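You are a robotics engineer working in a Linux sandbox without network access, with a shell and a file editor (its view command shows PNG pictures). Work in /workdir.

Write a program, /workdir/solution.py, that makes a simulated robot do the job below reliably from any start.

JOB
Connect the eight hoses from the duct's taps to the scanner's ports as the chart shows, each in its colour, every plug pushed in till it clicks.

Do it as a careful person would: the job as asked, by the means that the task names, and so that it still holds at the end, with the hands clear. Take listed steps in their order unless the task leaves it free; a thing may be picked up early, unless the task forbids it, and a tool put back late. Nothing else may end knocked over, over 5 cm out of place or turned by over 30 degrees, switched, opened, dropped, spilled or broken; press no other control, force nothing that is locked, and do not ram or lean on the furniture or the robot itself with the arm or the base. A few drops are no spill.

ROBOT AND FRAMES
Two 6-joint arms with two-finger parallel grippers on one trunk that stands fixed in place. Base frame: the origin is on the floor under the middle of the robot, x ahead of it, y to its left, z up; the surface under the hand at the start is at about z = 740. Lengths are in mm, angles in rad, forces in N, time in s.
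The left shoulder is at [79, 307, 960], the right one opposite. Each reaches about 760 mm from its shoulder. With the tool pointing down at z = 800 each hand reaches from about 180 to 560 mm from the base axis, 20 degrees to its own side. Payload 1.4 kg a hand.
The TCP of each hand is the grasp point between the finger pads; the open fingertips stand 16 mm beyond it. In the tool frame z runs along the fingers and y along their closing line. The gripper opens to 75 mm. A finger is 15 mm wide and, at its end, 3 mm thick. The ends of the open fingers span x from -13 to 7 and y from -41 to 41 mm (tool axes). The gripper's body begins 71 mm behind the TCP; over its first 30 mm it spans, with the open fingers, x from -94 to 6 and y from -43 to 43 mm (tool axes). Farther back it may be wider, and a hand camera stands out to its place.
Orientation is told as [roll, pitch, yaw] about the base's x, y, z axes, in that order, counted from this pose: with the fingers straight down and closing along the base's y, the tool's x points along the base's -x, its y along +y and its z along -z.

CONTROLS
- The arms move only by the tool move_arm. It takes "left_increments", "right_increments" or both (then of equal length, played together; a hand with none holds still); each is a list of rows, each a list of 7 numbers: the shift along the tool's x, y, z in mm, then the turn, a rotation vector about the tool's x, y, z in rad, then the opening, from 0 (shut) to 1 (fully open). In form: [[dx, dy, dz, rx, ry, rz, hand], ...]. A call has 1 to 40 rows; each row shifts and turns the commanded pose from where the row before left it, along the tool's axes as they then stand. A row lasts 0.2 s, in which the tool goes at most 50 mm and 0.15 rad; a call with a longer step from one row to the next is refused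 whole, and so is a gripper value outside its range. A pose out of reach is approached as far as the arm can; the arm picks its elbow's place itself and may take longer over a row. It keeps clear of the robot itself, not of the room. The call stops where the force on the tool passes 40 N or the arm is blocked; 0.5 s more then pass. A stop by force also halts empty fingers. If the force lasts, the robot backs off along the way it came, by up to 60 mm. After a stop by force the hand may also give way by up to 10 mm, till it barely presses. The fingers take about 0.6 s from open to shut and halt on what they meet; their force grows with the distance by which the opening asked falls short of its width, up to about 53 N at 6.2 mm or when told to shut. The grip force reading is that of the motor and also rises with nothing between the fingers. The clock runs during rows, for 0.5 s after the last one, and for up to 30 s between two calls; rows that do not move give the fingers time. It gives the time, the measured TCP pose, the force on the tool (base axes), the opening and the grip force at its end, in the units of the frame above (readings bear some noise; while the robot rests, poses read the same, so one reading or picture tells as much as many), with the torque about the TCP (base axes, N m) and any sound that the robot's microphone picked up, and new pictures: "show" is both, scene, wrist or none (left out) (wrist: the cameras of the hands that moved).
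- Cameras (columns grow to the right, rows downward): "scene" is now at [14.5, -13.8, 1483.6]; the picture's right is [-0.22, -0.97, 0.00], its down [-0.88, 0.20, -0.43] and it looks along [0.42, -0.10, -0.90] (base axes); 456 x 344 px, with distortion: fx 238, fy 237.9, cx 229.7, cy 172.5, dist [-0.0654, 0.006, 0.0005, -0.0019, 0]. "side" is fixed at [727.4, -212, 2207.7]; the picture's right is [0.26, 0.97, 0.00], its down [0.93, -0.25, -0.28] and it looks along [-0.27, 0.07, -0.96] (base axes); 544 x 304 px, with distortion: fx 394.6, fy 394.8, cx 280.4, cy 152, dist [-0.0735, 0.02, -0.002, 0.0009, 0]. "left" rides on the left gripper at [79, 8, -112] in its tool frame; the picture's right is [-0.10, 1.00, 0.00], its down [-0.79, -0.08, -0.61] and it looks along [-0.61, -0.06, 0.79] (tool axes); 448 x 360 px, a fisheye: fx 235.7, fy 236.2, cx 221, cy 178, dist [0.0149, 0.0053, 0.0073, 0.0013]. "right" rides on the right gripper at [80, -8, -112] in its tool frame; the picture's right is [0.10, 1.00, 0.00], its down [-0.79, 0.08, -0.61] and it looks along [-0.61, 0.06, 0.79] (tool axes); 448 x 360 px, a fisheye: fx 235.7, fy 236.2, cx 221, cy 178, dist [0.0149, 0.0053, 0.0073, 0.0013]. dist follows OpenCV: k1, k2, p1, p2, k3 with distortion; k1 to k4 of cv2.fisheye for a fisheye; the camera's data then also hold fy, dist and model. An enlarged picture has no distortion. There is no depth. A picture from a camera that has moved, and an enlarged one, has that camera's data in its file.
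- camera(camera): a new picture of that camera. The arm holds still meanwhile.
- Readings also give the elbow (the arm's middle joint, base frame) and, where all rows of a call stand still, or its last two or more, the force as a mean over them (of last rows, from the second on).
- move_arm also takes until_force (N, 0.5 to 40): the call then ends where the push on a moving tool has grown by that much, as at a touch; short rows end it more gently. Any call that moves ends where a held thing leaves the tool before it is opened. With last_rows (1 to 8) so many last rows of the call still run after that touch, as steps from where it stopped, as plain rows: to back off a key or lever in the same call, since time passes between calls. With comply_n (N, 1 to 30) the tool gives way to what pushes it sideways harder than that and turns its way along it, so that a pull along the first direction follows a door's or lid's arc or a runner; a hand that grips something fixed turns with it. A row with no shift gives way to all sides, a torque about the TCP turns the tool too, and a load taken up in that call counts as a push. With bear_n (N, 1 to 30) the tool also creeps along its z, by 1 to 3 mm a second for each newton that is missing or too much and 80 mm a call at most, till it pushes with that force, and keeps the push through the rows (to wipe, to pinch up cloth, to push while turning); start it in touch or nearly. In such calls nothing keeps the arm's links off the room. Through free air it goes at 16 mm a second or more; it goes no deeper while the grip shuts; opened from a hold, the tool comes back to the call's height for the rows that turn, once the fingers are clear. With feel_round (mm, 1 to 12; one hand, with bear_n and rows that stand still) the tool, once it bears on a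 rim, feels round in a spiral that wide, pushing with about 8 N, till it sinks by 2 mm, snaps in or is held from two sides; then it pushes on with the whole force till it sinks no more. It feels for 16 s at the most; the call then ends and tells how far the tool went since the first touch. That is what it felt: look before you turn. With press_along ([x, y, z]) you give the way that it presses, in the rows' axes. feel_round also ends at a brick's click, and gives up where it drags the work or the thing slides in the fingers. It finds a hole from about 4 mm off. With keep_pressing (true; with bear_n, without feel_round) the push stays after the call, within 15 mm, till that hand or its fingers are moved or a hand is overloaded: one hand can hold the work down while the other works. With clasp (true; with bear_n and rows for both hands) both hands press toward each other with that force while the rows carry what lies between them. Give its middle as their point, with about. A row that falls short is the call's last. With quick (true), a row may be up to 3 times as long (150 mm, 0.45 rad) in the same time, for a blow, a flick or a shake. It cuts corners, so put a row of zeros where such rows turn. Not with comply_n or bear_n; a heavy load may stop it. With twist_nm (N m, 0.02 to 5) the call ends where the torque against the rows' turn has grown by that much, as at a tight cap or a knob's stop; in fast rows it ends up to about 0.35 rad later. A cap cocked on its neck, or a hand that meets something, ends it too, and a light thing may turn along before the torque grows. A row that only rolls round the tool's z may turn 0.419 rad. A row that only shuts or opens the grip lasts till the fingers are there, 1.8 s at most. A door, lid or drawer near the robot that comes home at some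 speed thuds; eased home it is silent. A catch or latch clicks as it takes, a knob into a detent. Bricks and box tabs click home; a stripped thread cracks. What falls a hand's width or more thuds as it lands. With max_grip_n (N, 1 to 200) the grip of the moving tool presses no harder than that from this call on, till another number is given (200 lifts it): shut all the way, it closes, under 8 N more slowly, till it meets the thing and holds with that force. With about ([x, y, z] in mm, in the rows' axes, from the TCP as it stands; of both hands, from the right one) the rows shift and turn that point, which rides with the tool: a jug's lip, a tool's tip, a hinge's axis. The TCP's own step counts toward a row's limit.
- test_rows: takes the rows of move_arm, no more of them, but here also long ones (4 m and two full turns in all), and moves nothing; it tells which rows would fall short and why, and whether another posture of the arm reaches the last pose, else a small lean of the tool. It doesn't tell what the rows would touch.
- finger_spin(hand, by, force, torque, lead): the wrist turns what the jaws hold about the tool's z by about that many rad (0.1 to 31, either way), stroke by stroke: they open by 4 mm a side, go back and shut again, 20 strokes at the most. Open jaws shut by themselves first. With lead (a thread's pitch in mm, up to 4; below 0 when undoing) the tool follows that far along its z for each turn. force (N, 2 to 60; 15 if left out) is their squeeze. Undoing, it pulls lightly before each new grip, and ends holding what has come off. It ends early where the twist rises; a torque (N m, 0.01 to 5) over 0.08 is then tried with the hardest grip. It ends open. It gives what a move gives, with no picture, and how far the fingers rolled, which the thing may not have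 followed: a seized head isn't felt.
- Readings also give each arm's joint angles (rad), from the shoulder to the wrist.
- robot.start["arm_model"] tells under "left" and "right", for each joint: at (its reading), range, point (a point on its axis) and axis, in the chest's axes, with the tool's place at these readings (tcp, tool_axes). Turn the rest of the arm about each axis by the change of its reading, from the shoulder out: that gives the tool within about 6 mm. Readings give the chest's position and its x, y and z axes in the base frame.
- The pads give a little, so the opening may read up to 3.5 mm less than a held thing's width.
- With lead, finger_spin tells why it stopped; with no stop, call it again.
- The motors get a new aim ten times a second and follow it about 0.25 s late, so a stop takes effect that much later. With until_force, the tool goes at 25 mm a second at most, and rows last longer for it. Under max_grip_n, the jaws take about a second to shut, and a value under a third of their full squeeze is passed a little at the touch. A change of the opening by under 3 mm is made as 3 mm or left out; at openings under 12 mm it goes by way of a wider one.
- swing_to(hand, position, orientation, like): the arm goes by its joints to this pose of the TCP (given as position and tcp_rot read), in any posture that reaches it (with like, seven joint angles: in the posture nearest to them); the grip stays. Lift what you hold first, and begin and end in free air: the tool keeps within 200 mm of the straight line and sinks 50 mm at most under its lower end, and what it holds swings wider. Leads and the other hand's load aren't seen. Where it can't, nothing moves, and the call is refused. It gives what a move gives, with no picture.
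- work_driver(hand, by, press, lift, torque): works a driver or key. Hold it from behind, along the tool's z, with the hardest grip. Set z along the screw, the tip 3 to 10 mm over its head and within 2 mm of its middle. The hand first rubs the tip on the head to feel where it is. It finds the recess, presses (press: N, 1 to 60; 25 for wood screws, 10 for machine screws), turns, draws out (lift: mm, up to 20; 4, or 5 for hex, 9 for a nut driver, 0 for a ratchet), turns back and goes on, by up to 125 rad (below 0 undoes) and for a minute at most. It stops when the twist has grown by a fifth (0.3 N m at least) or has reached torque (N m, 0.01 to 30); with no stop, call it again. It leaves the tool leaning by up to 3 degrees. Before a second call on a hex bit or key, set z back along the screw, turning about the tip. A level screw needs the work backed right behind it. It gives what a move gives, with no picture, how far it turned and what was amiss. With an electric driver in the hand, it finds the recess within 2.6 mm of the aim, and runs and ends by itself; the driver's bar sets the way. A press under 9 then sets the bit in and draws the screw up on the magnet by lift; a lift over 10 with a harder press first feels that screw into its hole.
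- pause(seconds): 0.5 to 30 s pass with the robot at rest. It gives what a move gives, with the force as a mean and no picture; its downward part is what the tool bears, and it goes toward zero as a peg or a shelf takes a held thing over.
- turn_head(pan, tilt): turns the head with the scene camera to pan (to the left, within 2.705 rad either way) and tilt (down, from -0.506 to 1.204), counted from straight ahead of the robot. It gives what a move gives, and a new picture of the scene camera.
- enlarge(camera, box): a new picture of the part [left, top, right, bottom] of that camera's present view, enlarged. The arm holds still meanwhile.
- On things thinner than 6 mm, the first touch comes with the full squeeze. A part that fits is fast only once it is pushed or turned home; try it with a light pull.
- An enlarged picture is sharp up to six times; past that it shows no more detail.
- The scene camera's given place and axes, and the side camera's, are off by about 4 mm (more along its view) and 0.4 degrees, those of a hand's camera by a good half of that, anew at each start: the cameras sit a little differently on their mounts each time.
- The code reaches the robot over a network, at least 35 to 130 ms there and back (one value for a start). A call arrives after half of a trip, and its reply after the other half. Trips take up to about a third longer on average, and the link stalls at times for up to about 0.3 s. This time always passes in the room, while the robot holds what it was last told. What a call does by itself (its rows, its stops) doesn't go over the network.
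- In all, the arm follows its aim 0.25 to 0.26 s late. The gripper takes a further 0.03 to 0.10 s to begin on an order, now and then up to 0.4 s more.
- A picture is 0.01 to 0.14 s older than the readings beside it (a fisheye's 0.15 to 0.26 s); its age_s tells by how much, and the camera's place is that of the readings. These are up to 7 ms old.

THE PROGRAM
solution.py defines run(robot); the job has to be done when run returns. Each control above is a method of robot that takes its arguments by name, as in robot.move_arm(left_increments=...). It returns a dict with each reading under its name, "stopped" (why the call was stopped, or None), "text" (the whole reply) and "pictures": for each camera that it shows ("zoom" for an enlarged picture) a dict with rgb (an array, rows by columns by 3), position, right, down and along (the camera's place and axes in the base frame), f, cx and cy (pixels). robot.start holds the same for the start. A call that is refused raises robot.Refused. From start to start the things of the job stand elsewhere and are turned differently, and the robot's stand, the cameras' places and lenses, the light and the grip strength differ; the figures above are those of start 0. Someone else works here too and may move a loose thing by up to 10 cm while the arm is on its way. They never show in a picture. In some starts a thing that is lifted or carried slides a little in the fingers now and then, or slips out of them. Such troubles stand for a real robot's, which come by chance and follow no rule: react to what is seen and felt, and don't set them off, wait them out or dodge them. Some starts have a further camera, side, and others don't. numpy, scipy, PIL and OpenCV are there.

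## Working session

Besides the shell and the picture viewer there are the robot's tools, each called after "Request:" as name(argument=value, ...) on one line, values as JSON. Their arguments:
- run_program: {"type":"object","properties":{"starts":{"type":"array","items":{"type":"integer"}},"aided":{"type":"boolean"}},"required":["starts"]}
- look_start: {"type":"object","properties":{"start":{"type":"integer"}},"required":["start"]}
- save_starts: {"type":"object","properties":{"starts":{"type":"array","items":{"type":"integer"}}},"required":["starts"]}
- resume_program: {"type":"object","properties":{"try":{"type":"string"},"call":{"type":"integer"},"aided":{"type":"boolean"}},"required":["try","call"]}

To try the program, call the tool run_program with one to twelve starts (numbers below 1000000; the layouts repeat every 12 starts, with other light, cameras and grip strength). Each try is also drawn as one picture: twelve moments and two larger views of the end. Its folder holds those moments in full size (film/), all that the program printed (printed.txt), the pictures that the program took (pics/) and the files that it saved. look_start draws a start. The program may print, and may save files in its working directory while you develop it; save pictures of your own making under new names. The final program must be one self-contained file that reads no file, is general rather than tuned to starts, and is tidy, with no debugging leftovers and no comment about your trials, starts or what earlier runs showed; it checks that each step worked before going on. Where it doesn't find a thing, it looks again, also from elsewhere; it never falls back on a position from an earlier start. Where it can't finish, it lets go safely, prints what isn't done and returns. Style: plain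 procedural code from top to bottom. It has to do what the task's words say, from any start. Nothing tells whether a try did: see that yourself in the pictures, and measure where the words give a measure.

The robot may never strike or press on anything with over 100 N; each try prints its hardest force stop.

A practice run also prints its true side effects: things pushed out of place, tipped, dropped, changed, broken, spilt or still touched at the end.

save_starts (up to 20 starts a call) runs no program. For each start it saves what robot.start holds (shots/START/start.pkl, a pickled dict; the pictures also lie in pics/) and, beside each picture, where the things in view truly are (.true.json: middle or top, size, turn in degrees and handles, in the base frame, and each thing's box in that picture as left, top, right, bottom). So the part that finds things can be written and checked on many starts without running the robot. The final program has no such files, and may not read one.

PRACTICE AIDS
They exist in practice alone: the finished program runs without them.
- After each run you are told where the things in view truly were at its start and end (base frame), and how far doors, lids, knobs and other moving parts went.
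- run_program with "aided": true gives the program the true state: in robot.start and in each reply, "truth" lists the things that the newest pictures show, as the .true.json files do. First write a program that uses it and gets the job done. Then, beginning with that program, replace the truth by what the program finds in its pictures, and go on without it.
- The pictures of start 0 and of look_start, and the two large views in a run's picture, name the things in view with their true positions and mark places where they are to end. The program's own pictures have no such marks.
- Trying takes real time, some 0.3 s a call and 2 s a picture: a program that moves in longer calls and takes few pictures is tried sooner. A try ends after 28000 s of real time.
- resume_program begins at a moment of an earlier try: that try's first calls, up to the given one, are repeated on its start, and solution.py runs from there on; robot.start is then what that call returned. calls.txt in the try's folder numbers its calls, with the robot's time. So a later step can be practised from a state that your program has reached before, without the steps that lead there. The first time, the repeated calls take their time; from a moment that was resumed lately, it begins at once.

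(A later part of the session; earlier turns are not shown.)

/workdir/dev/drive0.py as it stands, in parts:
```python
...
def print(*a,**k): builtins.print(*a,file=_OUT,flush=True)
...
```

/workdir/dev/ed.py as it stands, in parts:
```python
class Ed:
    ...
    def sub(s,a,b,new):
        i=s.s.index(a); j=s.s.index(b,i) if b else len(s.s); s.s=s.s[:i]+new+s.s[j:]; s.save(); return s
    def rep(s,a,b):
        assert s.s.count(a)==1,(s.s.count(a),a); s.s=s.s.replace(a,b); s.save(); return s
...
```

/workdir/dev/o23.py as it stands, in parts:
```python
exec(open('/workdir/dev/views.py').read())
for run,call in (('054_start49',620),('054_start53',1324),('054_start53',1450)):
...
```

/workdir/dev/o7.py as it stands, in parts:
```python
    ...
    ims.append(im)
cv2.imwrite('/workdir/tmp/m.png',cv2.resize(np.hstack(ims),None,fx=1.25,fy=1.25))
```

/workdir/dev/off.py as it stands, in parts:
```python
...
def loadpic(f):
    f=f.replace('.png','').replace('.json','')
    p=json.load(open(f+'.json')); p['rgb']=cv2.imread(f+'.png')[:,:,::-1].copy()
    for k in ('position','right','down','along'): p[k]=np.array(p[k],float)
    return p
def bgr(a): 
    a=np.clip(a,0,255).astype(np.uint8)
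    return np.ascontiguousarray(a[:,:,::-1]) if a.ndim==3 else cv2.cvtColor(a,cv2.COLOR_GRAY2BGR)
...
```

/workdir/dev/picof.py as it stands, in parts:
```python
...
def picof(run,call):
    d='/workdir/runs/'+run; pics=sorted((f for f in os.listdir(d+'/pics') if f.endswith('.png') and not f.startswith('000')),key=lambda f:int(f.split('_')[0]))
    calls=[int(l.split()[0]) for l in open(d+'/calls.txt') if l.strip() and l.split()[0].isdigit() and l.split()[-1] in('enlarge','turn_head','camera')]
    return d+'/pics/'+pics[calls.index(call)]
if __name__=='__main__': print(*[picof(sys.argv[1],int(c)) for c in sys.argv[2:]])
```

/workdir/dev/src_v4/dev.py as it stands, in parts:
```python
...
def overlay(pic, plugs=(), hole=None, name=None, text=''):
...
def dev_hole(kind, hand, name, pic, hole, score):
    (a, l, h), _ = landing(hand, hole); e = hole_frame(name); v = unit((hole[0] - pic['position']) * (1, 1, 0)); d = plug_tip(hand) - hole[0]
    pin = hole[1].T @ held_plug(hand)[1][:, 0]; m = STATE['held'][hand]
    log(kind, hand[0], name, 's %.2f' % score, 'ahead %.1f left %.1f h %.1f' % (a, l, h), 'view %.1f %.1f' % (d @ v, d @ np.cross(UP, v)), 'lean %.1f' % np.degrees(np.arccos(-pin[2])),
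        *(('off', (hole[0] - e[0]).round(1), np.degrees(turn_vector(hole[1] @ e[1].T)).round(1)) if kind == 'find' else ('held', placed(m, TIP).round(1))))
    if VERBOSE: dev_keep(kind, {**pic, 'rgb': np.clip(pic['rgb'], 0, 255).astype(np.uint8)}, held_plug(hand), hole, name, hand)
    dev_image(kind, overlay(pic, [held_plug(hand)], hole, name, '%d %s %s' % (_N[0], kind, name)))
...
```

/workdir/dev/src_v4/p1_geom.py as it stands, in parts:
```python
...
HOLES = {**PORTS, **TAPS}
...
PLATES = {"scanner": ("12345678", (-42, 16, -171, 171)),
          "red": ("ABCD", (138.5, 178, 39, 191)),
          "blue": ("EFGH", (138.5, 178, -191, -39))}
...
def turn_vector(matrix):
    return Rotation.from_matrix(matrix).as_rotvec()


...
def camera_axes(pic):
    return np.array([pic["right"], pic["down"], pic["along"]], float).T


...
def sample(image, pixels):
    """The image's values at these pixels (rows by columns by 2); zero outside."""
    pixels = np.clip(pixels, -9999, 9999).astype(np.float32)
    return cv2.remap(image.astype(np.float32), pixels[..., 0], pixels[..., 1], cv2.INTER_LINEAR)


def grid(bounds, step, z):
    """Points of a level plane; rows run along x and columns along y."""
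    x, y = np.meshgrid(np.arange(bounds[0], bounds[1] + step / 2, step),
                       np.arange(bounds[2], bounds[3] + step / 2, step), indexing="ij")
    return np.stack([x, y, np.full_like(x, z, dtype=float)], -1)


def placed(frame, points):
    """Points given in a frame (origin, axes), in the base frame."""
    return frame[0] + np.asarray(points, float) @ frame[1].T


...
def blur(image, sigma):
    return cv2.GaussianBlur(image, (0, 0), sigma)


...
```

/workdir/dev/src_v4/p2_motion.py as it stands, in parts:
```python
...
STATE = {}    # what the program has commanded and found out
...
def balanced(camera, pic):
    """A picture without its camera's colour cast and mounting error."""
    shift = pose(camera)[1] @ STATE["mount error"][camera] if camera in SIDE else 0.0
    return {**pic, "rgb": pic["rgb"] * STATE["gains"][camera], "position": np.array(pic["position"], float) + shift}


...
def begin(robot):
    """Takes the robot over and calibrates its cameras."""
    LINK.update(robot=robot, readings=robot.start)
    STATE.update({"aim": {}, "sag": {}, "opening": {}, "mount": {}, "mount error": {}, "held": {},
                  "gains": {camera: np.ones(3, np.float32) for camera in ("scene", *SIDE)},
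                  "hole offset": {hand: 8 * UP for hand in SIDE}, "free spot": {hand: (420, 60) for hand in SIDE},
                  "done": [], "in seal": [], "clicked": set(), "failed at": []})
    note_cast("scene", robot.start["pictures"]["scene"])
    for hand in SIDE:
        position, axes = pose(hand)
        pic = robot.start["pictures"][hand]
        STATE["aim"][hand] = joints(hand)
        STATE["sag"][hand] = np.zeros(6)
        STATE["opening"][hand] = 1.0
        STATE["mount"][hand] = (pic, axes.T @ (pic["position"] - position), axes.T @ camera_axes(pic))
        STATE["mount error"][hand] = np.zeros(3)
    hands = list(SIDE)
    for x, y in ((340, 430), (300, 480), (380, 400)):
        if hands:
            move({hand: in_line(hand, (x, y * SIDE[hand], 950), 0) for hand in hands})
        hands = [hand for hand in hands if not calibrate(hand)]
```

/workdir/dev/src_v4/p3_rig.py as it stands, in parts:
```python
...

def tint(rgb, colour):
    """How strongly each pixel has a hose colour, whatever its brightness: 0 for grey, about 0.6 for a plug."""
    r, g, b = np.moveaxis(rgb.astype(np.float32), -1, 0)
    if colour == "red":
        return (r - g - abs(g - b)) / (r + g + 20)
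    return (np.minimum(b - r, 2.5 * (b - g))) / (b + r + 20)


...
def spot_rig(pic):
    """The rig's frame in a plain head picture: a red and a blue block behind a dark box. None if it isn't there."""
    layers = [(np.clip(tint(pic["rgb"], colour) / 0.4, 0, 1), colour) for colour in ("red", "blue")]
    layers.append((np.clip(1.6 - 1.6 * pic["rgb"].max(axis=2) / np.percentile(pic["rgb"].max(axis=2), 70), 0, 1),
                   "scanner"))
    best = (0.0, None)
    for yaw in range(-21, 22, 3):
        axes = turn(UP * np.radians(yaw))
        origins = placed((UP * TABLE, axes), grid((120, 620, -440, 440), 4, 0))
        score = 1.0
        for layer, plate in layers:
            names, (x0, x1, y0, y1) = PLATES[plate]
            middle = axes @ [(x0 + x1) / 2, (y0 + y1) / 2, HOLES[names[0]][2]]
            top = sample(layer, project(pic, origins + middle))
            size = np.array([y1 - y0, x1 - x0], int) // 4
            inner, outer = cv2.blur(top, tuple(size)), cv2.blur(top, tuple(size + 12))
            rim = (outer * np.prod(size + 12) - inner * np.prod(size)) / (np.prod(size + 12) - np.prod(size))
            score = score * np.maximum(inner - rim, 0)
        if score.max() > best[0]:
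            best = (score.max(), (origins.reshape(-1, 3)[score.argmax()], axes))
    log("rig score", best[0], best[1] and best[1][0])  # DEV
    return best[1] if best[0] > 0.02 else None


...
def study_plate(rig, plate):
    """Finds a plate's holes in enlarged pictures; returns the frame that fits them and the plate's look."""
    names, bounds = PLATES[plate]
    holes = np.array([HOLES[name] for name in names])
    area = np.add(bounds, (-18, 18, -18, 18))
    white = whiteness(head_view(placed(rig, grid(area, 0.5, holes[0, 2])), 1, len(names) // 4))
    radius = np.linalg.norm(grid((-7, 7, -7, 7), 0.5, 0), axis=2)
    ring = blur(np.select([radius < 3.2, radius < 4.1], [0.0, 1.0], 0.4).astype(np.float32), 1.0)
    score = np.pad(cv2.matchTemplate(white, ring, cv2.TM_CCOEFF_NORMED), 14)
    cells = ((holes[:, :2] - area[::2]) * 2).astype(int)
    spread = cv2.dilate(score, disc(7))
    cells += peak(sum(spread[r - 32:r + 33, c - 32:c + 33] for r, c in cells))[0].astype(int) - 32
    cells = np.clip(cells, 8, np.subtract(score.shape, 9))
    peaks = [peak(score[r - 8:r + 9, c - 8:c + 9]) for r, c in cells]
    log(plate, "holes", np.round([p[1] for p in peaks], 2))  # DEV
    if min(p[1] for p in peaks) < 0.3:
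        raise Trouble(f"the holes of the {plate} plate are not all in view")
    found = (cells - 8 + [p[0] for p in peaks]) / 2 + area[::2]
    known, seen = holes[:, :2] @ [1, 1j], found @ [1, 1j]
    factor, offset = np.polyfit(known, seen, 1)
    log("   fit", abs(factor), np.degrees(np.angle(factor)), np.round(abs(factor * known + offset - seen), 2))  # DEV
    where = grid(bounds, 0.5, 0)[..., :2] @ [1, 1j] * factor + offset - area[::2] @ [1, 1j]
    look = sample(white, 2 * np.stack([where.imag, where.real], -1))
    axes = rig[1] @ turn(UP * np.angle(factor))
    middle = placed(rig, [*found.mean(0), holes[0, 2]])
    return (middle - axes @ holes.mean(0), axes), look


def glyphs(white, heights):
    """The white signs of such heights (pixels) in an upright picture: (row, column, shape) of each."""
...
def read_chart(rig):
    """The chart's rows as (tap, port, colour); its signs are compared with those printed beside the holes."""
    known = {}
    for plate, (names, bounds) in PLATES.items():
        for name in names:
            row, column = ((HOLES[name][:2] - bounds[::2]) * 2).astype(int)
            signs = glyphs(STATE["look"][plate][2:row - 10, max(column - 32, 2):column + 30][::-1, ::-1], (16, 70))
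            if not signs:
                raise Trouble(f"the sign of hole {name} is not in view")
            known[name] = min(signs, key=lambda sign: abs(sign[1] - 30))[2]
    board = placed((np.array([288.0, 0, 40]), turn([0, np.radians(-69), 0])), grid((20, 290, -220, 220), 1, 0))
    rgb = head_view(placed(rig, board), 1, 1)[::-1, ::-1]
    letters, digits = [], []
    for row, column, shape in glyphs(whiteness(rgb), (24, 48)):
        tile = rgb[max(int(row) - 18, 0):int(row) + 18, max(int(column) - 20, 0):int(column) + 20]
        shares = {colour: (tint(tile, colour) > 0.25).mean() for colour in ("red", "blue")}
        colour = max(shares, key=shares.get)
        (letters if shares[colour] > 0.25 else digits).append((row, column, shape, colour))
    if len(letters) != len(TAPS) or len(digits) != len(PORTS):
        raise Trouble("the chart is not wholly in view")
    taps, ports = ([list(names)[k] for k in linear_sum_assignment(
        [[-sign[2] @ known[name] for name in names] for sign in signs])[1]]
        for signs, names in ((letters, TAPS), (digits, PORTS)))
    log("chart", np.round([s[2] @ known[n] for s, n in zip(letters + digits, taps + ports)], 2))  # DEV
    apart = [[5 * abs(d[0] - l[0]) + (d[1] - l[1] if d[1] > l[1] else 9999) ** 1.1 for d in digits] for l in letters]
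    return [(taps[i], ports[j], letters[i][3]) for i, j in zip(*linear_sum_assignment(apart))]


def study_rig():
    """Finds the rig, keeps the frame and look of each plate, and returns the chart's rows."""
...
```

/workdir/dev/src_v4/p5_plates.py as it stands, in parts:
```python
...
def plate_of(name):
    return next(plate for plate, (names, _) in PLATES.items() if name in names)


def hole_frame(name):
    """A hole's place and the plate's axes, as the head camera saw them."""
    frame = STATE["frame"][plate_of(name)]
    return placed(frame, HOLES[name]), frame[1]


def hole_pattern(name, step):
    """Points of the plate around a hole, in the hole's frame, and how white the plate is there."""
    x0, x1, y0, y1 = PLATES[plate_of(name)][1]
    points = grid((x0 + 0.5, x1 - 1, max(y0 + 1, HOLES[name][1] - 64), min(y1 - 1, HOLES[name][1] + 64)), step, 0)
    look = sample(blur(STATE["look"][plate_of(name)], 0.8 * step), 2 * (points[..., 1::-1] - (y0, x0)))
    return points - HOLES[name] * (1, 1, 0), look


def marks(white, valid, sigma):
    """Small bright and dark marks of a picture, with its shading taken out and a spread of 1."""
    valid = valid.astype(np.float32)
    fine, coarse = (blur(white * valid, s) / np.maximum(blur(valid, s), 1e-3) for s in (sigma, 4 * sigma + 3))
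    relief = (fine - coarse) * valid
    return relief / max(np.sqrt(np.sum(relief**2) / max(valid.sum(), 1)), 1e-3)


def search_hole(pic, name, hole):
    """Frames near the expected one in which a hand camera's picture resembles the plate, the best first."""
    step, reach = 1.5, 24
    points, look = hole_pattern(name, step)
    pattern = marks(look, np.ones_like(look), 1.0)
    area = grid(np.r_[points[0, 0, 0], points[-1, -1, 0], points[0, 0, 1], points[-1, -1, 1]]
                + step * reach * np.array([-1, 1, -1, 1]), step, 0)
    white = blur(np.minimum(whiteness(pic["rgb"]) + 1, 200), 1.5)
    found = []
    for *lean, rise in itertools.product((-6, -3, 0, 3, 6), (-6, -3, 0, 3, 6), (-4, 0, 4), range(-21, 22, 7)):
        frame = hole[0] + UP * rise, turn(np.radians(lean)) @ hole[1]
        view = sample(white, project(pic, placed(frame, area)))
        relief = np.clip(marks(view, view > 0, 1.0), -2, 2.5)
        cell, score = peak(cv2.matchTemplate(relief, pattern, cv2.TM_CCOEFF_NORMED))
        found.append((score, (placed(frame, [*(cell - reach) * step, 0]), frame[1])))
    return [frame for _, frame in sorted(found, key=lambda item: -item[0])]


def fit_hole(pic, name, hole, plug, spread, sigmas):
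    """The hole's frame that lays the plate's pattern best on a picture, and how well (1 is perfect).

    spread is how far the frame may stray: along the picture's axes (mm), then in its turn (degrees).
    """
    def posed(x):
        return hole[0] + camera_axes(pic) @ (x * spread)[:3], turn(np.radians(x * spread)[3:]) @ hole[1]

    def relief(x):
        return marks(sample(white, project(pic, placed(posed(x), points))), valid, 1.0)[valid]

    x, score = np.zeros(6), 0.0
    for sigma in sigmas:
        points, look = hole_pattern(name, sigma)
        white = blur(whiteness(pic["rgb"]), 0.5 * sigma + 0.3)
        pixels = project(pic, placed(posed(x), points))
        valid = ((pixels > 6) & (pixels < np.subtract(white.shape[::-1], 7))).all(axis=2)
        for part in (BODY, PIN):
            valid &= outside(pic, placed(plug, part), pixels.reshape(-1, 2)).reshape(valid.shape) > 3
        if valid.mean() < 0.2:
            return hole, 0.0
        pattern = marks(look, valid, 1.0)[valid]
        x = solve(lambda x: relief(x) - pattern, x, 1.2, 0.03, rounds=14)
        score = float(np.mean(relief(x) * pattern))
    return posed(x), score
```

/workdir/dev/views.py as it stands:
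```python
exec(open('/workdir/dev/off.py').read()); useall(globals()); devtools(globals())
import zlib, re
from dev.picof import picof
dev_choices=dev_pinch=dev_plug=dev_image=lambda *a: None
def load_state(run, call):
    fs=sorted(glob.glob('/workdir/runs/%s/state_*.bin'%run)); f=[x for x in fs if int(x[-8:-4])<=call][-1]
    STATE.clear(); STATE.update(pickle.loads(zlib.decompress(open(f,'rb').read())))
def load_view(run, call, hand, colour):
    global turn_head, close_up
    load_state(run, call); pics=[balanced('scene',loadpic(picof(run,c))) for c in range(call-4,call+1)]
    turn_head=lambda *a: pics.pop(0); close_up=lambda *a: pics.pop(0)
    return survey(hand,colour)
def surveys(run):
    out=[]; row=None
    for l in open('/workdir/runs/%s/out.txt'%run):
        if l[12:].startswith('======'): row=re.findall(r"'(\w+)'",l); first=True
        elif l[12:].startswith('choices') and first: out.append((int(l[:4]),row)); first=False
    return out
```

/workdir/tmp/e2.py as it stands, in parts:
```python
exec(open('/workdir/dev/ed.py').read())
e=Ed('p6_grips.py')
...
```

```bash
cd /workdir; cat dev/ed.py; python3 - <<'EOF'
exec(open('/workdir/dev/ed.py').read())
e=Ed('p3_rig.py')
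e.rep("    where = grid(bounds, 0.5, 0)[..., :2] @ [1, 1j] * factor + offset - area[::2] @ [1, 1j]\n",
      "    where = grid(np.add(bounds, (-RIM, RIM, -RIM, RIM)), 0.5, 0)[..., :2] @ [1, 1j] * factor + offset - area[::2] @ [1, 1j]\n")
e.rep("            signs = glyphs(STATE[\"look\"][plate][2:row - 10, max(column - 32, 2):column + 30][::-1, ::-1], (16, 70))\n",
      "            top = STATE[\"look\"][plate][2 * RIM:-2 * RIM, 2 * RIM:-2 * RIM]\n"
      "            signs = glyphs(top[2:row - 10, max(column - 32, 2):column + 30][::-1, ::-1], (16, 70))\n")
e.rep("def tint(rgb, colour):", "RIM = 7    # how much of a plate's surroundings is kept with its look\n\n\ndef tint(rgb, colour):")
e=Ed('p5_plates.py')
e.sub("def hole_pattern(name, step):","def marks(",'''def hole_pattern(name, step, rim):
    """Points of the plate around a hole, and up to rim beyond its edge, in the hole's frame, and how white it is there."""
    x0, x1, y0, y1 = PLATES[plate_of(name)][1]
    y = HOLES[name][1]
    points = grid((x0 + 0.5 - rim, x1 - 1 + rim, max(y0 + 1 - rim, y - 64), min(y1 - 1 + rim, y + 64)), step, 0)
    look = sample(blur(STATE["look"][plate_of(name)], 0.8 * step), 2 * (points[..., 1::-1] - (y0, x0) + RIM))
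    return points - HOLES[name] * (1, 1, 0), look


''')
e.rep("def search_hole(pic, name, hole):","def search_hole(pic, name, hole, rim=0):")
e.rep("hole_pattern(name, step)\n","hole_pattern(name, step, rim)\n")
e.rep("def fit_hole(pic, name, hole, plug, spread, sigmas):","def fit_hole(pic, name, hole, plug, spread, sigmas, rim=0):")
e.rep("hole_pattern(name, sigma)\n","hole_pattern(name, sigma, rim)\n")
EOF
cat > dev/finds.py <<'EOF'
exec(open('/workdir/dev/views.py').read())
SAY=False
def looks(run):
    """re-run study_rig offline to get looks with the rim"""
    global turn_head, close_up
    load_state(run, 99999); keep=dict(STATE)
    first=min(int(l[:4]) for l in open('/workdir/runs/%s/out.txt'%run) if 'rig score' in l)
    pics=[balanced('scene',loadpic(picof(run,c))) for c in range(first,first+6)]
    turn_head=lambda *a: pics.pop(0); close_up=lambda *a: pics.pop(0)
    study_rig(); return STATE['look']
def finds(run, kinds=('find',)):
    lk=looks(run); out=[]
    for l in open('/workdir/runs/%s/out.txt'%run):
        w=l[12:].split()
        if w and w[0] in kinds:
            call=int(l[:4]); hand={'l':'left','r':'right'}[w[1]]; name=w[2]
            load_state(run,call); STATE['look']=lk
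            pic=loadpic(picof(run,call)); lens,place,mount=STATE['mount'][hand]
            axes=camera_axes(pic)@mount.T; position=pic['position']-axes@place
            pic={**pic,'rgb':pic['rgb']*STATE['gains'][hand],'position':pic['position']+axes@STATE['mount error'][hand]}
            held=STATE['held'][hand]; plug=placed((position,axes),held[0]),axes@held[1]
            nums=[float(x) for x in re.findall(r'-?\d+\.\d*',l[l.index(' off '):])] if ' off ' in l else None
            out.append(dict(run=run,call=call,hand=hand,name=name,pic=pic,plug=plug,score=float(w[4]),off=nums,state=dict(STATE)))
    return out
if __name__=='__main__':
    al=[]
    for k in range(48,60): al+=finds('054_start%d'%k)
    for f in al: f['pic']['rgb']=np.clip(f['pic']['rgb'],0,255).astype(np.uint8); f['state']={k:f['state'][k] for k in ('look','frame','hole offset')}
    pickle.dump(al,open('/workdir/tmp/finds.pkl','wb')); print(len(al))
    ims=[bgr(al[i]['state']['look']['scanner']) for i in range(0,len(al),len(al)//6)][:6]
    cv2.imwrite('/workdir/tmp/m.png',np.vstack(ims))
EOF
python3 dev/finds.py
```

```text
class Ed:
    def __init__(s,f): s.f='/workdir/src/'+f; s.s=open(s.f).read()
    def sub(s,a,b,new):
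        i=s.s.index(a); j=s.s.index(b,i) if b else len(s.s); s.s=s.s[:i]+new+s.s[j:]; s.save(); return s
    def rep(s,a,b):
        assert s.s.count(a)==1,(s.s.count(a),a); s.s=s.s.replace(a,b); s.save(); return s
    def save(s): open(s.f,'w').write(s.s)
242
```

View /workdir/tmp/m.png

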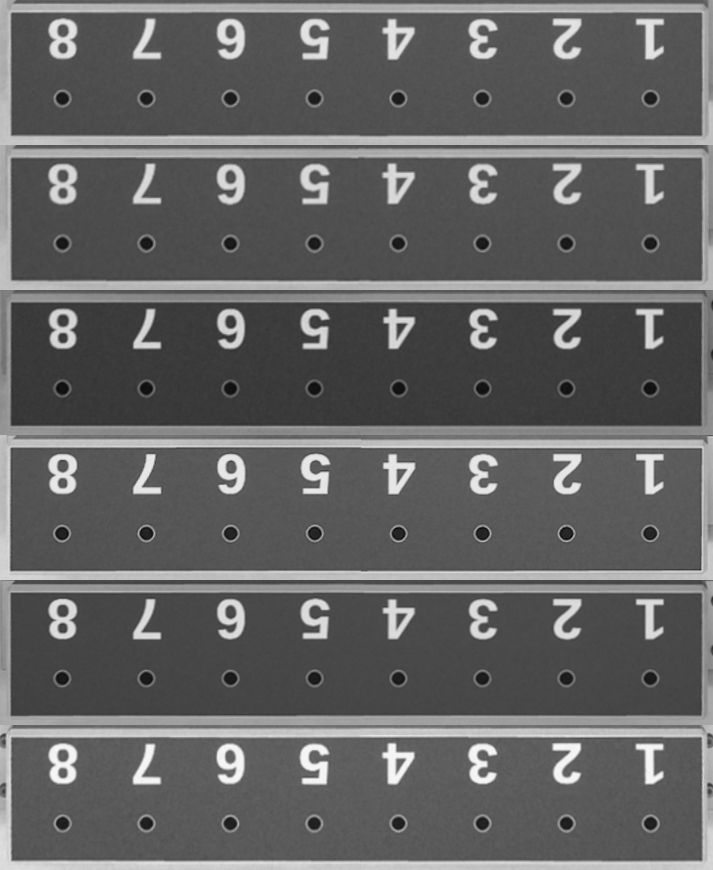

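```bash
cd /workdir; cat > dev/o24.py <<'EOF'
exec(open('/workdir/dev/views.py').read())
import time
cv2.setNumThreads(1)
al=pickle.load(open('/workdir/tmp/finds.pkl','rb')); part=int(sys.argv[1]); names=sys.argv[2]
def ref(f):
    xs=[g['off'] for g in al if g['run']==f['run'] and g['hand']==f['hand'] and plate_of(g['name'])==plate_of(f['name']) and g['score']>0.9 and g['name'] not in '18']
    return np.median(xs,axis=0) if xs else np.zeros(6)
sel=[f for f in al if f['name'] in names]
for i,f in enumerate(sel):
    if i%2!=part: continue
    STATE.update(f['state']); name=f['name']; pic={**f['pic'],'rgb':f['pic']['rgb'].astype(np.float32)}; r=ref(f)
    e=hole_frame(name); exp=e[0]+r[:3]+(5,-5,5),e[1]
    t=time.time()
    fits=[fit_hole(pic,name,fr,f['plug'],[8,8,8,5,5,5],(2.5,1.2),6) for fr in search_hole(pic,name,exp,6)[:3]]
    h,s=max(fits,key=lambda x:x[1])
    h2,s2=fit_hole(pic,name,h,f['plug'],[3,3,3,1,1,1],(1.2,),0)
    d=lambda h: np.r_[h[0]-e[0],np.degrees(turn_vector(h[1]@e[1].T))]-r
    print(f['run'][-2:],'%4d'%f['call'],f['hand'][0],name,'old %.2f'%f['score'],(f['off']-r).round(0).astype(int),'rim %.2f'%s,d(h).round(0).astype(int),'then %.2f'%s2,d(h2).round(0).astype(int),'%.1fs'%(time.time()-t),flush=True)
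    cv2.imwrite('/workdir/tmp/f_%s_%04d.jpg'%(f['run'][-2:],f['call']),bgr(overlay(pic,[],h2,name,'%d'%f['call'])))
EOF
rm -f tmp/f_*.jpg; export OMP_NUM_THREADS=1 OPENBLAS_NUM_THREADS=1; (python3 dev/o24.py 0 18 > tmp/a0.txt & python3 dev/o24.py 1 18 > tmp/a1.txt; wait); sort tmp/a0.txt tmp/a1.txt
```

```text
48  249 r 1 old 0.95 [-2  5  0  2  1  1] rim 0.92 [-3  3  2  0  1 -1] then 0.95 [-2  3  1  1  1  0] 1.0s
48  898 l 8 old 0.95 [-1  1  2  0  0  0] rim 0.93 [-1  1  2  0  0  0] then 0.95 [-1  1  2  0  0  0] 1.1s
49  348 r 1 old 0.89 [ 6 16 -8  3 -4 -1] rim 0.92 [-2  2  2  0  0 -1] then 0.94 [-1  3  1  0  0  0] 1.3s
49  353 r 1 old 0.77 [ 24  38 -22   2  -2   2] rim 0.89 [-3  4  2  0 -1 -1] then 0.94 [-2  5  2  1 -1 -1] 1.2s
49  358 r 1 old 0.94 [  2  20 -10   7  11  17] rim 0.92 [-5  2  3  0  1 -1] then 0.96 [-3  5  1  0  0  0] 1.3s
49  363 r 1 old 0.91 [ 14  30 -26   8  10  14] rim 0.92 [-2  1  2  0  1  0] then 0.94 [ 1  5 -1 -1  0  1] 1.2s
49  368 r 1 old 0.23 [ 42  54 -15  17  12   6] rim 0.95 [ 28  42 -29  -3  -2  -4] then 0.03 [ 30  44 -32  -4  -2  -3] 1.3s
49  410 r 1 old 0.62 [  8  26 -16  -1  13  22] rim 0.89 [-4  1  1  0  1 -1] then 0.92 [-2  4 -1  0  0 -1] 1.2s
49  415 r 1 old 0.90 [ 12  26 -27   4   8  14] rim 0.94 [ 1  3 -2  1 -1 -1] then 0.97 [ 2  5 -4  1 -1 -1] 1.1s
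49  420 r 1 old 0.92 [ 15  29 -24   7   2   8] rim 0.91 [ 0  3  0  0  0 -1] then 0.96 [ 1  4 -1  0 -1  0] 1.1s
49  425 r 1 old 0.24 [35 49  0 25 10 19] rim 0.98 [ 22  31 -17  -1   0  -1] then -0.18 [ 25  35 -22   0   1  -1] 1.1s
49  583 r 1 old 0.65 [  6  28 -16   2  16  26] rim 0.89 [-4  2  1  0  0 -1] then 0.91 [-2  5  0 -1 -1 -1] 1.0s
49  996 l 8 old 0.95 [ 2  1  4  1 -1  0] rim 0.92 [2 1 3 1 0 0] then 0.95 [ 2  1  4  1 -1  0] 1.2s
50  263 r 1 old 0.96 [-2  6 -2  2  0  0] rim 0.94 [-3  3  0  0  1 -1] then 0.97 [-3  4 -1  1  0 -1] 1.4s
50  910 l 8 old 0.96 [2 1 4 0 0 0] rim 0.92 [2 1 5 0 0 0] then 0.96 [2 1 5 0 0 0] 1.0s
51  272 r 1 old 0.97 [-3  2  2  0  0  0] rim 0.91 [-3  3  1  0  1  0] then 0.97 [-4  2  2  0  0  0] 1.0s
51  617 l 8 old 0.97 [-2  1  3  1  0  0] rim 0.93 [-2  1  3  0  0  0] then 0.97 [-2  0  3  0  0  0] 1.1s
52  219 r 1 old 0.91 [-1  2  1  0  1  1] rim 0.89 [-2  0  2 -1  0  0] then 0.91 [-2  0  2  0  1  0] 1.1s
52  615 l 8 old 0.96 [-1 -2  0  0 -1  1] rim 0.91 [-2 -2 -1  0  0  0] then 0.94 [-1 -2 -1  0  0  1] 1.4s
52  666 l 8 old 0.95 [-1  0  1  1  0  1] rim 0.92 [0 0 0 0 0 0] then 0.95 [-1  0  0  1  0  0] 1.3s
53  266 r 1 old 0.95 [-2  3  2  1  0  1] rim 0.91 [-3  2  3  0  0  0] then 0.95 [-2  3  3  0  0  0] 1.4s
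53  346 r 1 old 0.92 [ 1 13 -4  2 -3 -2] rim 0.90 [-4  2  2  0  0  0] then 0.95 [-3  5  1  0 -1  0] 1.2s
53  423 r 1 old 0.92 [-1  9 -1  2  0  2] rim 0.90 [-4  2  2  0  0  0] then 0.94 [-3  4  1  0  0  0] 1.3s
53  538 r 1 old 0.93 [-2  4  1  2  0  2] rim 0.91 [-3  2  2  0  0  0] then 0.93 [-2  2  2  0  0  0] 1.2s
54  217 r 1 old 0.96 [-1  1  2  0  0  0] rim 0.92 [-1  1  1  0  1  0] then 0.96 [-1  1  2  0  0  0] 1.1s
54  622 l 8 old 0.95 [-2  0  3  0  0  0] rim 0.90 [-2  0  3  0  0  0] then 0.95 [-2  0  3  0  0  0] 1.1s
55  230 r 1 old 0.95 [0 2 0 2 1 1] rim 0.92 [-2 -1  2 -1  1 -1] then 0.95 [-1  0  1  0  1 -1] 1.0s
55  589 l 8 old 0.95 [-3 -1  3  0  0  0] rim 0.92 [-3 -1  3  0  0  0] then 0.95 [-3 -1  3  0  0  0] 1.0s
56  232 r 1 old 0.96 [ 2  1  2  0 -1  1] rim 0.91 [ 1 -2  3 -1  0  0] then 0.96 [2 0 2 0 0 0] 1.3s
56  638 l 8 old 0.96 [-1  2  4  0  1  0] rim 0.93 [-1  2  4  0  1  1] then 0.96 [-1  2  4  1  0  0] 1.2s
57  246 r 1 old 0.97 [-2  2  1  1  0  1] rim 0.94 [-3  1  2  0  0  0] then 0.97 [-3  1  2  0  0  0] 1.1s
57  694 l 8 old 0.94 [-1 -1  1  0  0  1] rim 0.92 [-1  0  1  0  0  1] then 0.94 [-1  0  1  0  0  1] 1.3s
58  228 r 1 old 0.95 [ 1  0  1  0 -1  1] rim 0.91 [ 1 -1  2 -1  0  0] then 0.95 [ 1 -1  2  0  0  0] 1.0s
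58  650 l 8 old 0.99 [-3 -3  0  0  0  1] rim 0.95 [-4 -2  1 -1  1  0] then 0.98 [-3 -3  1  0  0  0] 1.0s
58  697 l 8 old 0.97 [ 1 -2 -1 -2 -2  2] rim 0.92 [-1  0  1 -1  0  1] then 0.98 [ 0 -1  1  0  0  1] 1.2s
58  702 l 8 old 0.94 [-2  3  6  0  1  1] rim 0.91 [-2  3  6  0  0  0] then 0.94 [-2  3  6  0  0  1] 1.2s
59  335 r 1 old 0.95 [2 1 1 1 0 1] rim 0.91 [ 1 -1  2  0  0 -1] then 0.95 [ 2 -1  2  0  0  0] 1.3s
59  666 l 8 old 0.95 [0 0 3 0 0 0] rim 0.91 [0 1 3 0 0 0] then 0.95 [0 1 3 0 0 0] 1.3s
```

```bash
cd /workdir; sed -i 's/\[3,3,3,1,1,1\],(1.2,),0)/[1,1,1,.3,.3,.3],(1.2,),0)/' dev/o24.py; export OMP_NUM_THREADS=1 OPENBLAS_NUM_THREADS=1; (python3 dev/o24.py 0 234567ABCDEFGH > tmp/a0.txt & python3 dev/o24.py 1 234567ABCDEFGH > tmp/a1.txt; wait); cat tmp/a0.txt tmp/a1.txt | python3 -c "
import sys,re,numpy as np
R={}
for l in sys.stdin:
    w=l.split(); v=[np.array(x.split(),float) for x in re.findall(r'\[([^\]]*)\]',l)]; s=[float(x) for x in re.findall(r'(?:old|rim|then) (-?\d\.\d+)',l)]
    R.setdefault(w[3],[]).append((v,s))
    if abs(v[2]-v[0]).max()>2.5 or s[2]<0.85: print(l.rstrip())
for n in sorted(R):
    print(n,len(R[n]),'old',np.sqrt(np.mean([v[0]**2 for v,s in R[n]],0)).round(1),'new',np.sqrt(np.mean([v[2]**2 for v,s in R[n]],0)).round(1),'min s',np.min([s for v,s in R[n]],0))
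"
```

```text
48   49 l D old 0.98 [ 0 -1  1  0  0  0] rim 0.71 [19  3 24  2 -3  3] then 0.03 [18  2 24  1 -4  3] 0.7s
48  140 l C old 0.96 [0 0 0 0 0 0] rim 0.78 [-5  5  4  3  1  3] then 0.94 [-4  4  3  2  1  3] 1.4s
48  541 r F old 0.96 [ 1  0  2  1 -1  0] rim 0.75 [40 -3 11 -1 -5 -4] then 0.13 [40 -2 11 -1 -5 -4] 1.2s
48  650 r G old 0.97 [ 1 -1 -2  0  0  0] rim 0.74 [ 38 -13  13   2  -3   4] then 0.23 [ 37 -13  13   2  -2   5] 1.3s
49  715 l A old 0.97 [ 1  0 -1  0  0  0] rim 0.78 [-4  4  3  1  0  2] then 0.97 [-3  3  2  1  0  2] 0.8s
49  908 r F old 0.96 [0 0 1 0 0 0] rim 0.75 [34 -2 15 -1 -2 -2] then 0.10 [35 -1 14 -1 -2 -2] 1.2s
49  984 r G old 0.96 [ 0  0 -1  0  0  0] rim 0.75 [ 29 -15  18   0  -2   1] then 0.19 [ 28 -15  18   0  -2   1] 1.1s
50  148 r 5 old 0.99 [ 8 -6 -7 -1 -1  0] rim 0.79 [ 7 35 -4 -2 -1  0] then 0.69 [ 7 34 -4 -2 -1  0] 1.4s
50  359 l A old 0.97 [ 0 -1 -1  0  0  0] rim 0.82 [-6  5  3  2  0  3] then 0.96 [-6  4  3  2  0  3] 0.7s
50  548 l A old 0.97 [ 0 -1 -1  0  0  0] rim 0.82 [-8  7  6  2  1  4] then 0.96 [-8  7  5  2  1  4] 0.6s
52  125 l C old 0.97 [ 0 -1 -1  0  0  0] rim 0.81 [-3  2  2  2  0  2] then 0.96 [-2  2  2  1  0  2] 1.2s
53  127 l C old 0.96 [-1 -1 -1  0  0  0] rim 0.78 [-6  4  3  3  1  2] then 0.95 [-5  4  2  2  1  2] 1.4s
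53  408 l B old 0.94 [1 0 0 0 0 0] rim 0.76 [-3  5  3  1 -1  2] then 0.93 [-3  4  3  1  0  2] 1.1s
53  633 l A old 0.96 [-1 -1 -1  0  0  0] rim 0.79 [-7  5  5  3  1  3] then 0.95 [-7  5  4  3  1  3] 0.8s
55  295 l A old 0.97 [ 2 -1 -2  0  0 -1] rim 0.82 [-3  3  2  2  0  1] then 0.97 [-3  2  2  2  0  2] 0.9s
56  309 l A old 0.96 [ 2  0 -2  0  0 -1] rim 0.76 [-2  2  1  1  0  1] then 0.96 [-1  2  1  1  0  1] 0.8s
56  396 r E old 0.98 [-1 -1  1  0  0  0] rim 0.75 [ 32 -12  13   0  -7   2] then 0.04 [ 30 -11  12   0  -7   2] 0.8s
56  483 r F old 0.96 [ 1 -1  0  0  0  0] rim 0.74 [ 46 -27   0   5   2  12] then 0.14 [ 46 -27   0   5   2  13] 1.2s
56  731 r H old 0.96 [ 1  2 -1  1  0  1] rim 0.74 [ 29 -16   5   5   0  13] then 0.21 [ 29 -16   5   5   0  13] 0.8s
57  133 l C old 0.96 [1 0 0 0 0 0] rim 0.79 [-2  3  3  1  0  2] then 0.96 [-2  2  3  1  0  2] 1.4s
57  434 r E old 0.96 [-2  4  4  0  0  0] rim 0.76 [-4  0  6 -1 -1 -2] then 0.96 [-4  1  6 -1 -1 -2] 0.6s
58  326 l A old 0.97 [ 4  4 -2  0  0  0] rim 0.81 [0 7 1 2 0 2] then 0.96 [0 7 1 2 0 2] 0.6s
48  359 l A old 0.97 [ 1  1 -2  0  0  0] rim 0.78 [-5  6  3  2  0  3] then 0.96 [-4  6  3  2  0  3] 0.7s
48  757 r G old 0.97 [ 0 -1 -2  0  0  0] rim 0.73 [ 36 -18  13  -1   1  -2] then 0.16 [ 37 -17  12  -1   1  -2] 1.4s
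48 1005 r H old 0.96 [ 3 -2  1  1  0  0] rim 0.75 [ 21 -24  16   6   1  17] then 0.25 [ 22 -24  15   6   1  17] 0.9s
49  234 l C old 0.96 [1 2 1 0 0 0] rim 0.77 [-4  7  6  3  0  3] then 0.95 [-3  7  5  3  0  3] 1.3s
49  918 l 4 old 0.92 [ 0 -2 -2 -1  0 -1] rim 0.89 [-3  1  0  0  1  0] then 0.92 [-2  1  0  0  1  1] 1.1s
50  132 l C old 0.97 [0 0 0 0 0 0] rim 0.82 [-4  5  4  2  0  3] then 0.95 [-4  5  3  2  0  2] 1.0s
50  422 r 3 old 0.96 [0 0 0 0 0 0] rim 0.96 [-1 -3  1  0  0 -1] then 0.96 [-1 -3  1  0  0  0] 1.4s
50 1012 l 6 old 0.95 [ 1 -1  0  0  0  0] rim 0.92 [0 2 2 0 0 0] then 0.94 [0 2 2 0 0 0] 1.5s
52  412 r E old 0.96 [-1  1  1  0  0  0] rim 0.73 [ 22 -10  17   3  -4   6] then 0.03 [21 -9 17  3 -4  6] 0.6s
54  121 l C old 0.98 [0 1 1 0 0 1] rim 0.84 [-3  4  4  2  0  3] then 0.97 [-3  4  3  2  0  2] 1.4s
56  132 l C old 0.96 [0 0 0 0 0 0] rim 0.75 [-3  4  3  2  0  2] then 0.95 [-3  3  3  2  0  2] 1.4s
57  331 l A old 0.96 [ 3  0  0  0 -1  0] rim 0.79 [ 0  2  2  1 -1  1] then 0.96 [ 0  2  2  1 -1  1] 0.9s
57  419 r E old 0.98 [ 0  5  1  0 -1  0] rim 0.75 [-2  2  2 -1  0 -1] then 0.98 [-1  2  2 -1  0 -1] 0.9s
57  583 l 4 old 0.94 [ 0  0 -2  0  0  0] rim 0.90 [-2  4  0  1  0  1] then 0.93 [-2  3  0  1  0  0] 1.6s
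57  795 l 6 old 0.93 [ 0 -1 -2  0  0  0] rim 0.90 [-2  2  0  0  0  1] then 0.93 [-2  2  0  1  0  1] 1.2s
58   58 l D old 0.97 [-3  0  3  0  0  0] rim 0.82 [-4  3  5  1  0  1] then 0.96 [-4  3  4  1  0  1] 0.9s
59  421 l A old 0.95 [ 0  1 -2  0  1 -1] rim 0.83 [-3  3  0  1  1  1] then 0.95 [-3  3  0  1  1  1] 0.7s
2 12 old [1.  0.7 1.3 0.  0.  0. ] new [1.  0.6 1.4 0.  0.3 0.3] min s [0.98 0.96 0.98]
3 20 old [1.2 0.9 1.2 0.  0.  0. ] new [1.1 1.5 1.1 0.  0.4 0. ] min s [0.96 0.95 0.96]
4 16 old [1.  1.6 1.6 0.4 0.  0.2] new [1.4 2.  0.9 0.7 0.7 0.6] min s [0.92 0.89 0.92]
5 12 old [2.7 2.9 2.4 0.6 0.6 0. ] new [ 2.8 10.1  1.9  0.7  0.5  0.4] min s [0.98 0.79 0.69]
6 12 old [1.  1.1 0.9 0.3 0.  0. ] new [1.4 1.6 0.9 0.5 0.6 0.8] min s [0.93 0.89 0.93]
7 14 old [1.8 1.  2.3 0.  0.3 0. ] new [1.7 1.1 2.4 0.  0.3 0.3] min s [0.97 0.97 0.97]
A 13 old [1.9 1.5 1.4 0.  0.5 0.5] new [3.9 4.2 2.4 1.7 0.7 2.1] min s [0.95 0.76 0.95]
B 17 old [0.5 1.  0.6 0.2 0.  0.2] new [1.5 2.1 1.5 0.9 0.6 1.1] min s [0.94 0.76 0.93]
C 12 old [0.5 1.2 0.6 0.  0.  0.3] new [3.  3.6 2.7 1.7 0.5 2. ] min s [0.96 0.75 0.94]
D 14 old [1.6 1.4 1.4 0.4 0.3 0.4] new [5.2 1.8 6.6 0.6 1.3 0.9] min s [0.97 0.71 0.03]
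E 13 old [1.4 3.  1.4 0.6 0.5 0.3] new [10.4  4.4  6.1  1.   2.3  2. ] min s [0.96 0.73 0.03]
F 13 old [0.7 0.8 0.9 0.3 0.6 0.4] new [19.5  7.7  5.2  1.6  1.9  3.9] min s [0.96 0.74 0.1 ]
G 22 old [0.6 1.  1.  0.4 0.  0. ] new [12.7  5.8  5.5  0.7  1.1  1.3] min s [0.95 0.73 0.16]
H 14 old [2.  2.4 0.9 0.6 0.6 0.4] new [9.8 8.3 4.4 2.3 0.8 5.8] min s [0.96 0.74 0.21]
```

```bash
cd /workdir; cat runs/054_start*/out.txt | grep " watch " | python3 -c "
import sys,re,numpy as np
R={}
for l in sys.stdin:
    w=l[12:].split(); h=float(w[10]); c='hi' if h>12 else 'lo' if h>1.5 else 'in'
    R.setdefault((w[2],c),[]).append(float(w[4]))
for k in sorted(R): print(k,len(R[k]),np.sort(R[k])[:8],np.median(R[k]))
"; python3 dev/sum.py runs/054_start48 runs/054_start50 | cut -c1-330
```

```text
('1', 'hi') 38 [-0.02 -0.02  0.12  0.16  0.21  0.43  0.45  0.45] 0.94
('1', 'in') 27 [0.87 0.88 0.89 0.9  0.9  0.91 0.91 0.92] 0.93
('1', 'lo') 21 [0.89 0.91 0.92 0.93 0.93 0.93 0.93 0.94] 0.94
('2', 'hi') 12 [0.96 0.96 0.96 0.97 0.97 0.98 0.98 0.98] 0.98
('2', 'in') 28 [0.89 0.9  0.92 0.94 0.94 0.94 0.94 0.95] 0.96
('2', 'lo') 17 [0.93 0.93 0.94 0.95 0.95 0.95 0.95 0.96] 0.96
('3', 'hi') 20 [0.88 0.91 0.92 0.93 0.93 0.93 0.93 0.93] 0.96
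('3', 'in') 34 [0.78 0.8  0.81 0.86 0.87 0.87 0.88 0.88] 0.93
('3', 'lo') 48 [0.82 0.83 0.89 0.89 0.9  0.9  0.9  0.9 ] 0.93
('4', 'hi') 16 [0.86 0.92 0.93 0.94 0.94 0.94 0.94 0.94] 0.94
('4', 'in') 33 [0.84 0.86 0.88 0.88 0.89 0.89 0.89 0.9 ] 0.92
('4', 'lo') 25 [0.85 0.88 0.88 0.89 0.9  0.9  0.92 0.92] 0.92
('5', 'hi') 12 [0.95 0.96 0.96 0.97 0.97 0.97 0.97 0.97] 0.97
('5', 'in') 35 [0.9  0.93 0.94 0.94 0.94 0.94 0.94 0.94] 0.95
('5', 'lo') 20 [0.94 0.95 0.95 0.95 0.95 0.95 0.95 0.96] 0.96
('6', 'hi') 13 [0.93 0.94 0.94 0.94 0.94 0.95 0.95 0.95] 0.95
('6', 'in') 25 [0.88 0.88 0.88 0.9  0.9  0.9  0.91 0.91] 0.92
('6', 'lo') 25 [0.91 0.91 0.92 0.92 0.92 0.92 0.92 0.93] 0.93
('7', 'hi') 16 [0.96 0.97 0.97 0.97 0.97 0.97 0.97 0.98] 0.98
('7', 'in') 36 [0.91 0.91 0.92 0.93 0.93 0.93 0.93 0.94] 0.95
('7', 'lo') 28 [0.95 0.95 0.95 0.95 0.95 0.95 0.96 0.96] 0.96
('8', 'hi') 21 [0.92 0.93 0.94 0.94 0.95 0.95 0.95 0.95] 0.95
('8', 'in') 23 [0.76 0.89 0.91 0.91 0.92 0.92 0.92 0.92] 0.94
('8', 'lo') 23 [0.03 0.9  0.9  0.92 0.92 0.92 0.93 0.93] 0.95
('A', 'hi') 13 [0.9  0.9  0.91 0.91 0.91 0.92 0.92 0.92] 0.92
('A', 'in') 25 [0.84 0.86 0.89 0.89 0.89 0.89 0.91 0.91] 0.93
('A', 'lo') 20 [0.83 0.83 0.84 0.87 0.87 0.87 0.88 0.88] 0.89
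('B', 'hi') 19 [0.84 0.84 0.87 0.89 0.89 0.9  0.9  0.9 ] 0.91
('B', 'in') 28 [0.71 0.72 0.75 0.76 0.76 0.77 0.77 0.78] 0.81
('B', 'lo') 30 [0.8  0.81 0.81 0.82 0.82 0.82 0.82 0.82] 0.83
('C', 'hi') 12 [0.92 0.92 0.92 0.93 0.93 0.93 0.93 0.94] 0.93
('C', 'in') 24 [0.79 0.8  0.81 0.81 0.82 0.83 0.83 0.84] 0.86
('C', 'lo') 23 [0.88 0.88 0.88 0.89 0.89 0.89 0.89 0.9 ] 0.91
('D', 'hi') 13 [0.9  0.92 0.92 0.92 0.93 0.93 0.93 0.93] 0.93
('D', 'in') 28 [0.75 0.78 0.79 0.79 0.8  0.8  0.8  0.81] 0.85
('D', 'lo') 24 [0.79 0.8  0.82 0.83 0.83 0.84 0.84 0.84] 0.855
('E', 'hi') 14 [0.88 0.9  0.9  0.91 0.92 0.93 0.93 0.93] 0.93
('E', 'in') 26 [0.18 0.68 0.74 0.76 0.77 0.78 0.81 0.81] 0.835
('E', 'lo') 22 [0.7  0.75 0.76 0.76 0.82 0.82 0.83 0.83] 0.84
('F', 'hi') 13 [0.86 0.87 0.88 0.92 0.92 0.92 0.92 0.92] 0.92
('F', 'in') 26 [0.24 0.4  0.64 0.72 0.79 0.79 0.81 0.81] 0.835
('F', 'lo') 23 [0.71 0.72 0.73 0.74 0.79 0.8  0.81 0.87] 0.89
('G', 'hi') 22 [0.88 0.89 0.89 0.9  0.91 0.91 0.91 0.91] 0.92
('G', 'in') 33 [0.69 0.71 0.72 0.72 0.74 0.74 0.75 0.75] 0.81
('G', 'lo') 44 [0.72 0.74 0.75 0.75 0.76 0.77 0.77 0.77] 0.84
('H', 'hi') 14 [0.9  0.91 0.91 0.92 0.92 0.93 0.93 0.93] 0.93
('H', 'in') 27 [0.85 0.85 0.87 0.88 0.88 0.89 0.91 0.91] 0.93
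('H', 'lo') 29 [0.84 0.84 0.85 0.85 0.86 0.86 0.86 0.87] 0.88
## runs/054_start48
13 D2: Slllh Hhhh f0.54/0.22 D+ 2+ D@28 2@34
99 C5: Slllh Hhhh f0.54/0.35 C+ 5+ 5:14/4.6 5:20/7.2 C@28 <tilted 20 53.5 [-0.7  0.8 -2.5]> 5@40s
191 B1: Slllh Hhhhh f0.48/0.5 B+ 1+ B@28 1@34
274 A3: S P(4.0) Slllh Hhhh H-6hhh LOST(338)h H-6hhh f0.59/0.78 A+ 3- 3+ A@28 3@28
411 E7: Sllllh Hhhhhh f0.34/0.72 E+ 7+ E@28 7@28
492 F4: Slllllh Hhhhh f0.54/0.73 F+ 4+ F@28 4@28
588 G8: S P(4.0) Slllh Hhhh f0.29/0.67 G- G- G- !715[the plug has shifted in the fingers]
724 G8:h Hhh H-6hhhh f0.33/0.76 G- G- G- G- G- G- G+ 8+ G@28 8@28
923 H6: S P(3.1) Slllh Hhhhh f0.45/0.68 H- H+ 6+ H@28 6@28
## runs/054_start50
13 D2: Slllh Hhhh f0.64/0.42 D+ 2+ D@28 <tilted 20 54.7 [ 1.5  0.7 -2.8]> 2@34s
93 C5: Slllh Hhhh f0.69/0.24 C+ 5+ 5:14/4.1 5:20/6.1 C@28 <tilted 20 54.5 [-0.6  2.4 -1.3]> 5@34s
184 B1: S P(3.9) Slllh Hhhhh f0.68/0.54 B+ 1+ 1:14/5.2 1:20/6.4 B@28 <tilted 21 55.6 [-0.2  0.8 -3.1]> 1@28s
294 A3: S P(3.6) Slllh Hhhhh f0.68/0.55 A+ 3- 3- 3- 3- 3- 3- 3- !521[the pin does not find hole 3]
530 A3:h Hhhh f0.63/0.41 A+ 3+ A@28 <tilted 20 55.1 [ 0.9  2.2 -2.5]> 3@28s
588 E7: Sllllh Hhhh f0.34/0.59 E+ 7+ E@28 <tilted 21 54.8 [-0.7  2.7  6.4]> 7@28s
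675 F4: Slllh Hhhh f0.13/0.96 F- !732[the plug has shifted in the fingers]
741 F4:h Hhh H-6hhh f0.21/0.5 F+ 4+ F@34 <tilted 24 55.0 [-5.9  8.4 -2. ]>~~~~~ <tilted 22 55.1 [-3.2  4.4  5.2]> 4@34s
832 G8: Slllh Hhhh f0.24/1.03h Hhhhhh f0.21/0.49 G+ 8+ G@28 <tilted 22 55.1 [0.3 2.6 5.6]> 8@28s
935 H6: S P(3.6) Slllh Hhhh f0.18/0.6 H+ 6+ H@28 <tilted 22 55.1 [-0.9  3.6  5.9]> (1039 force) 6@28s
```

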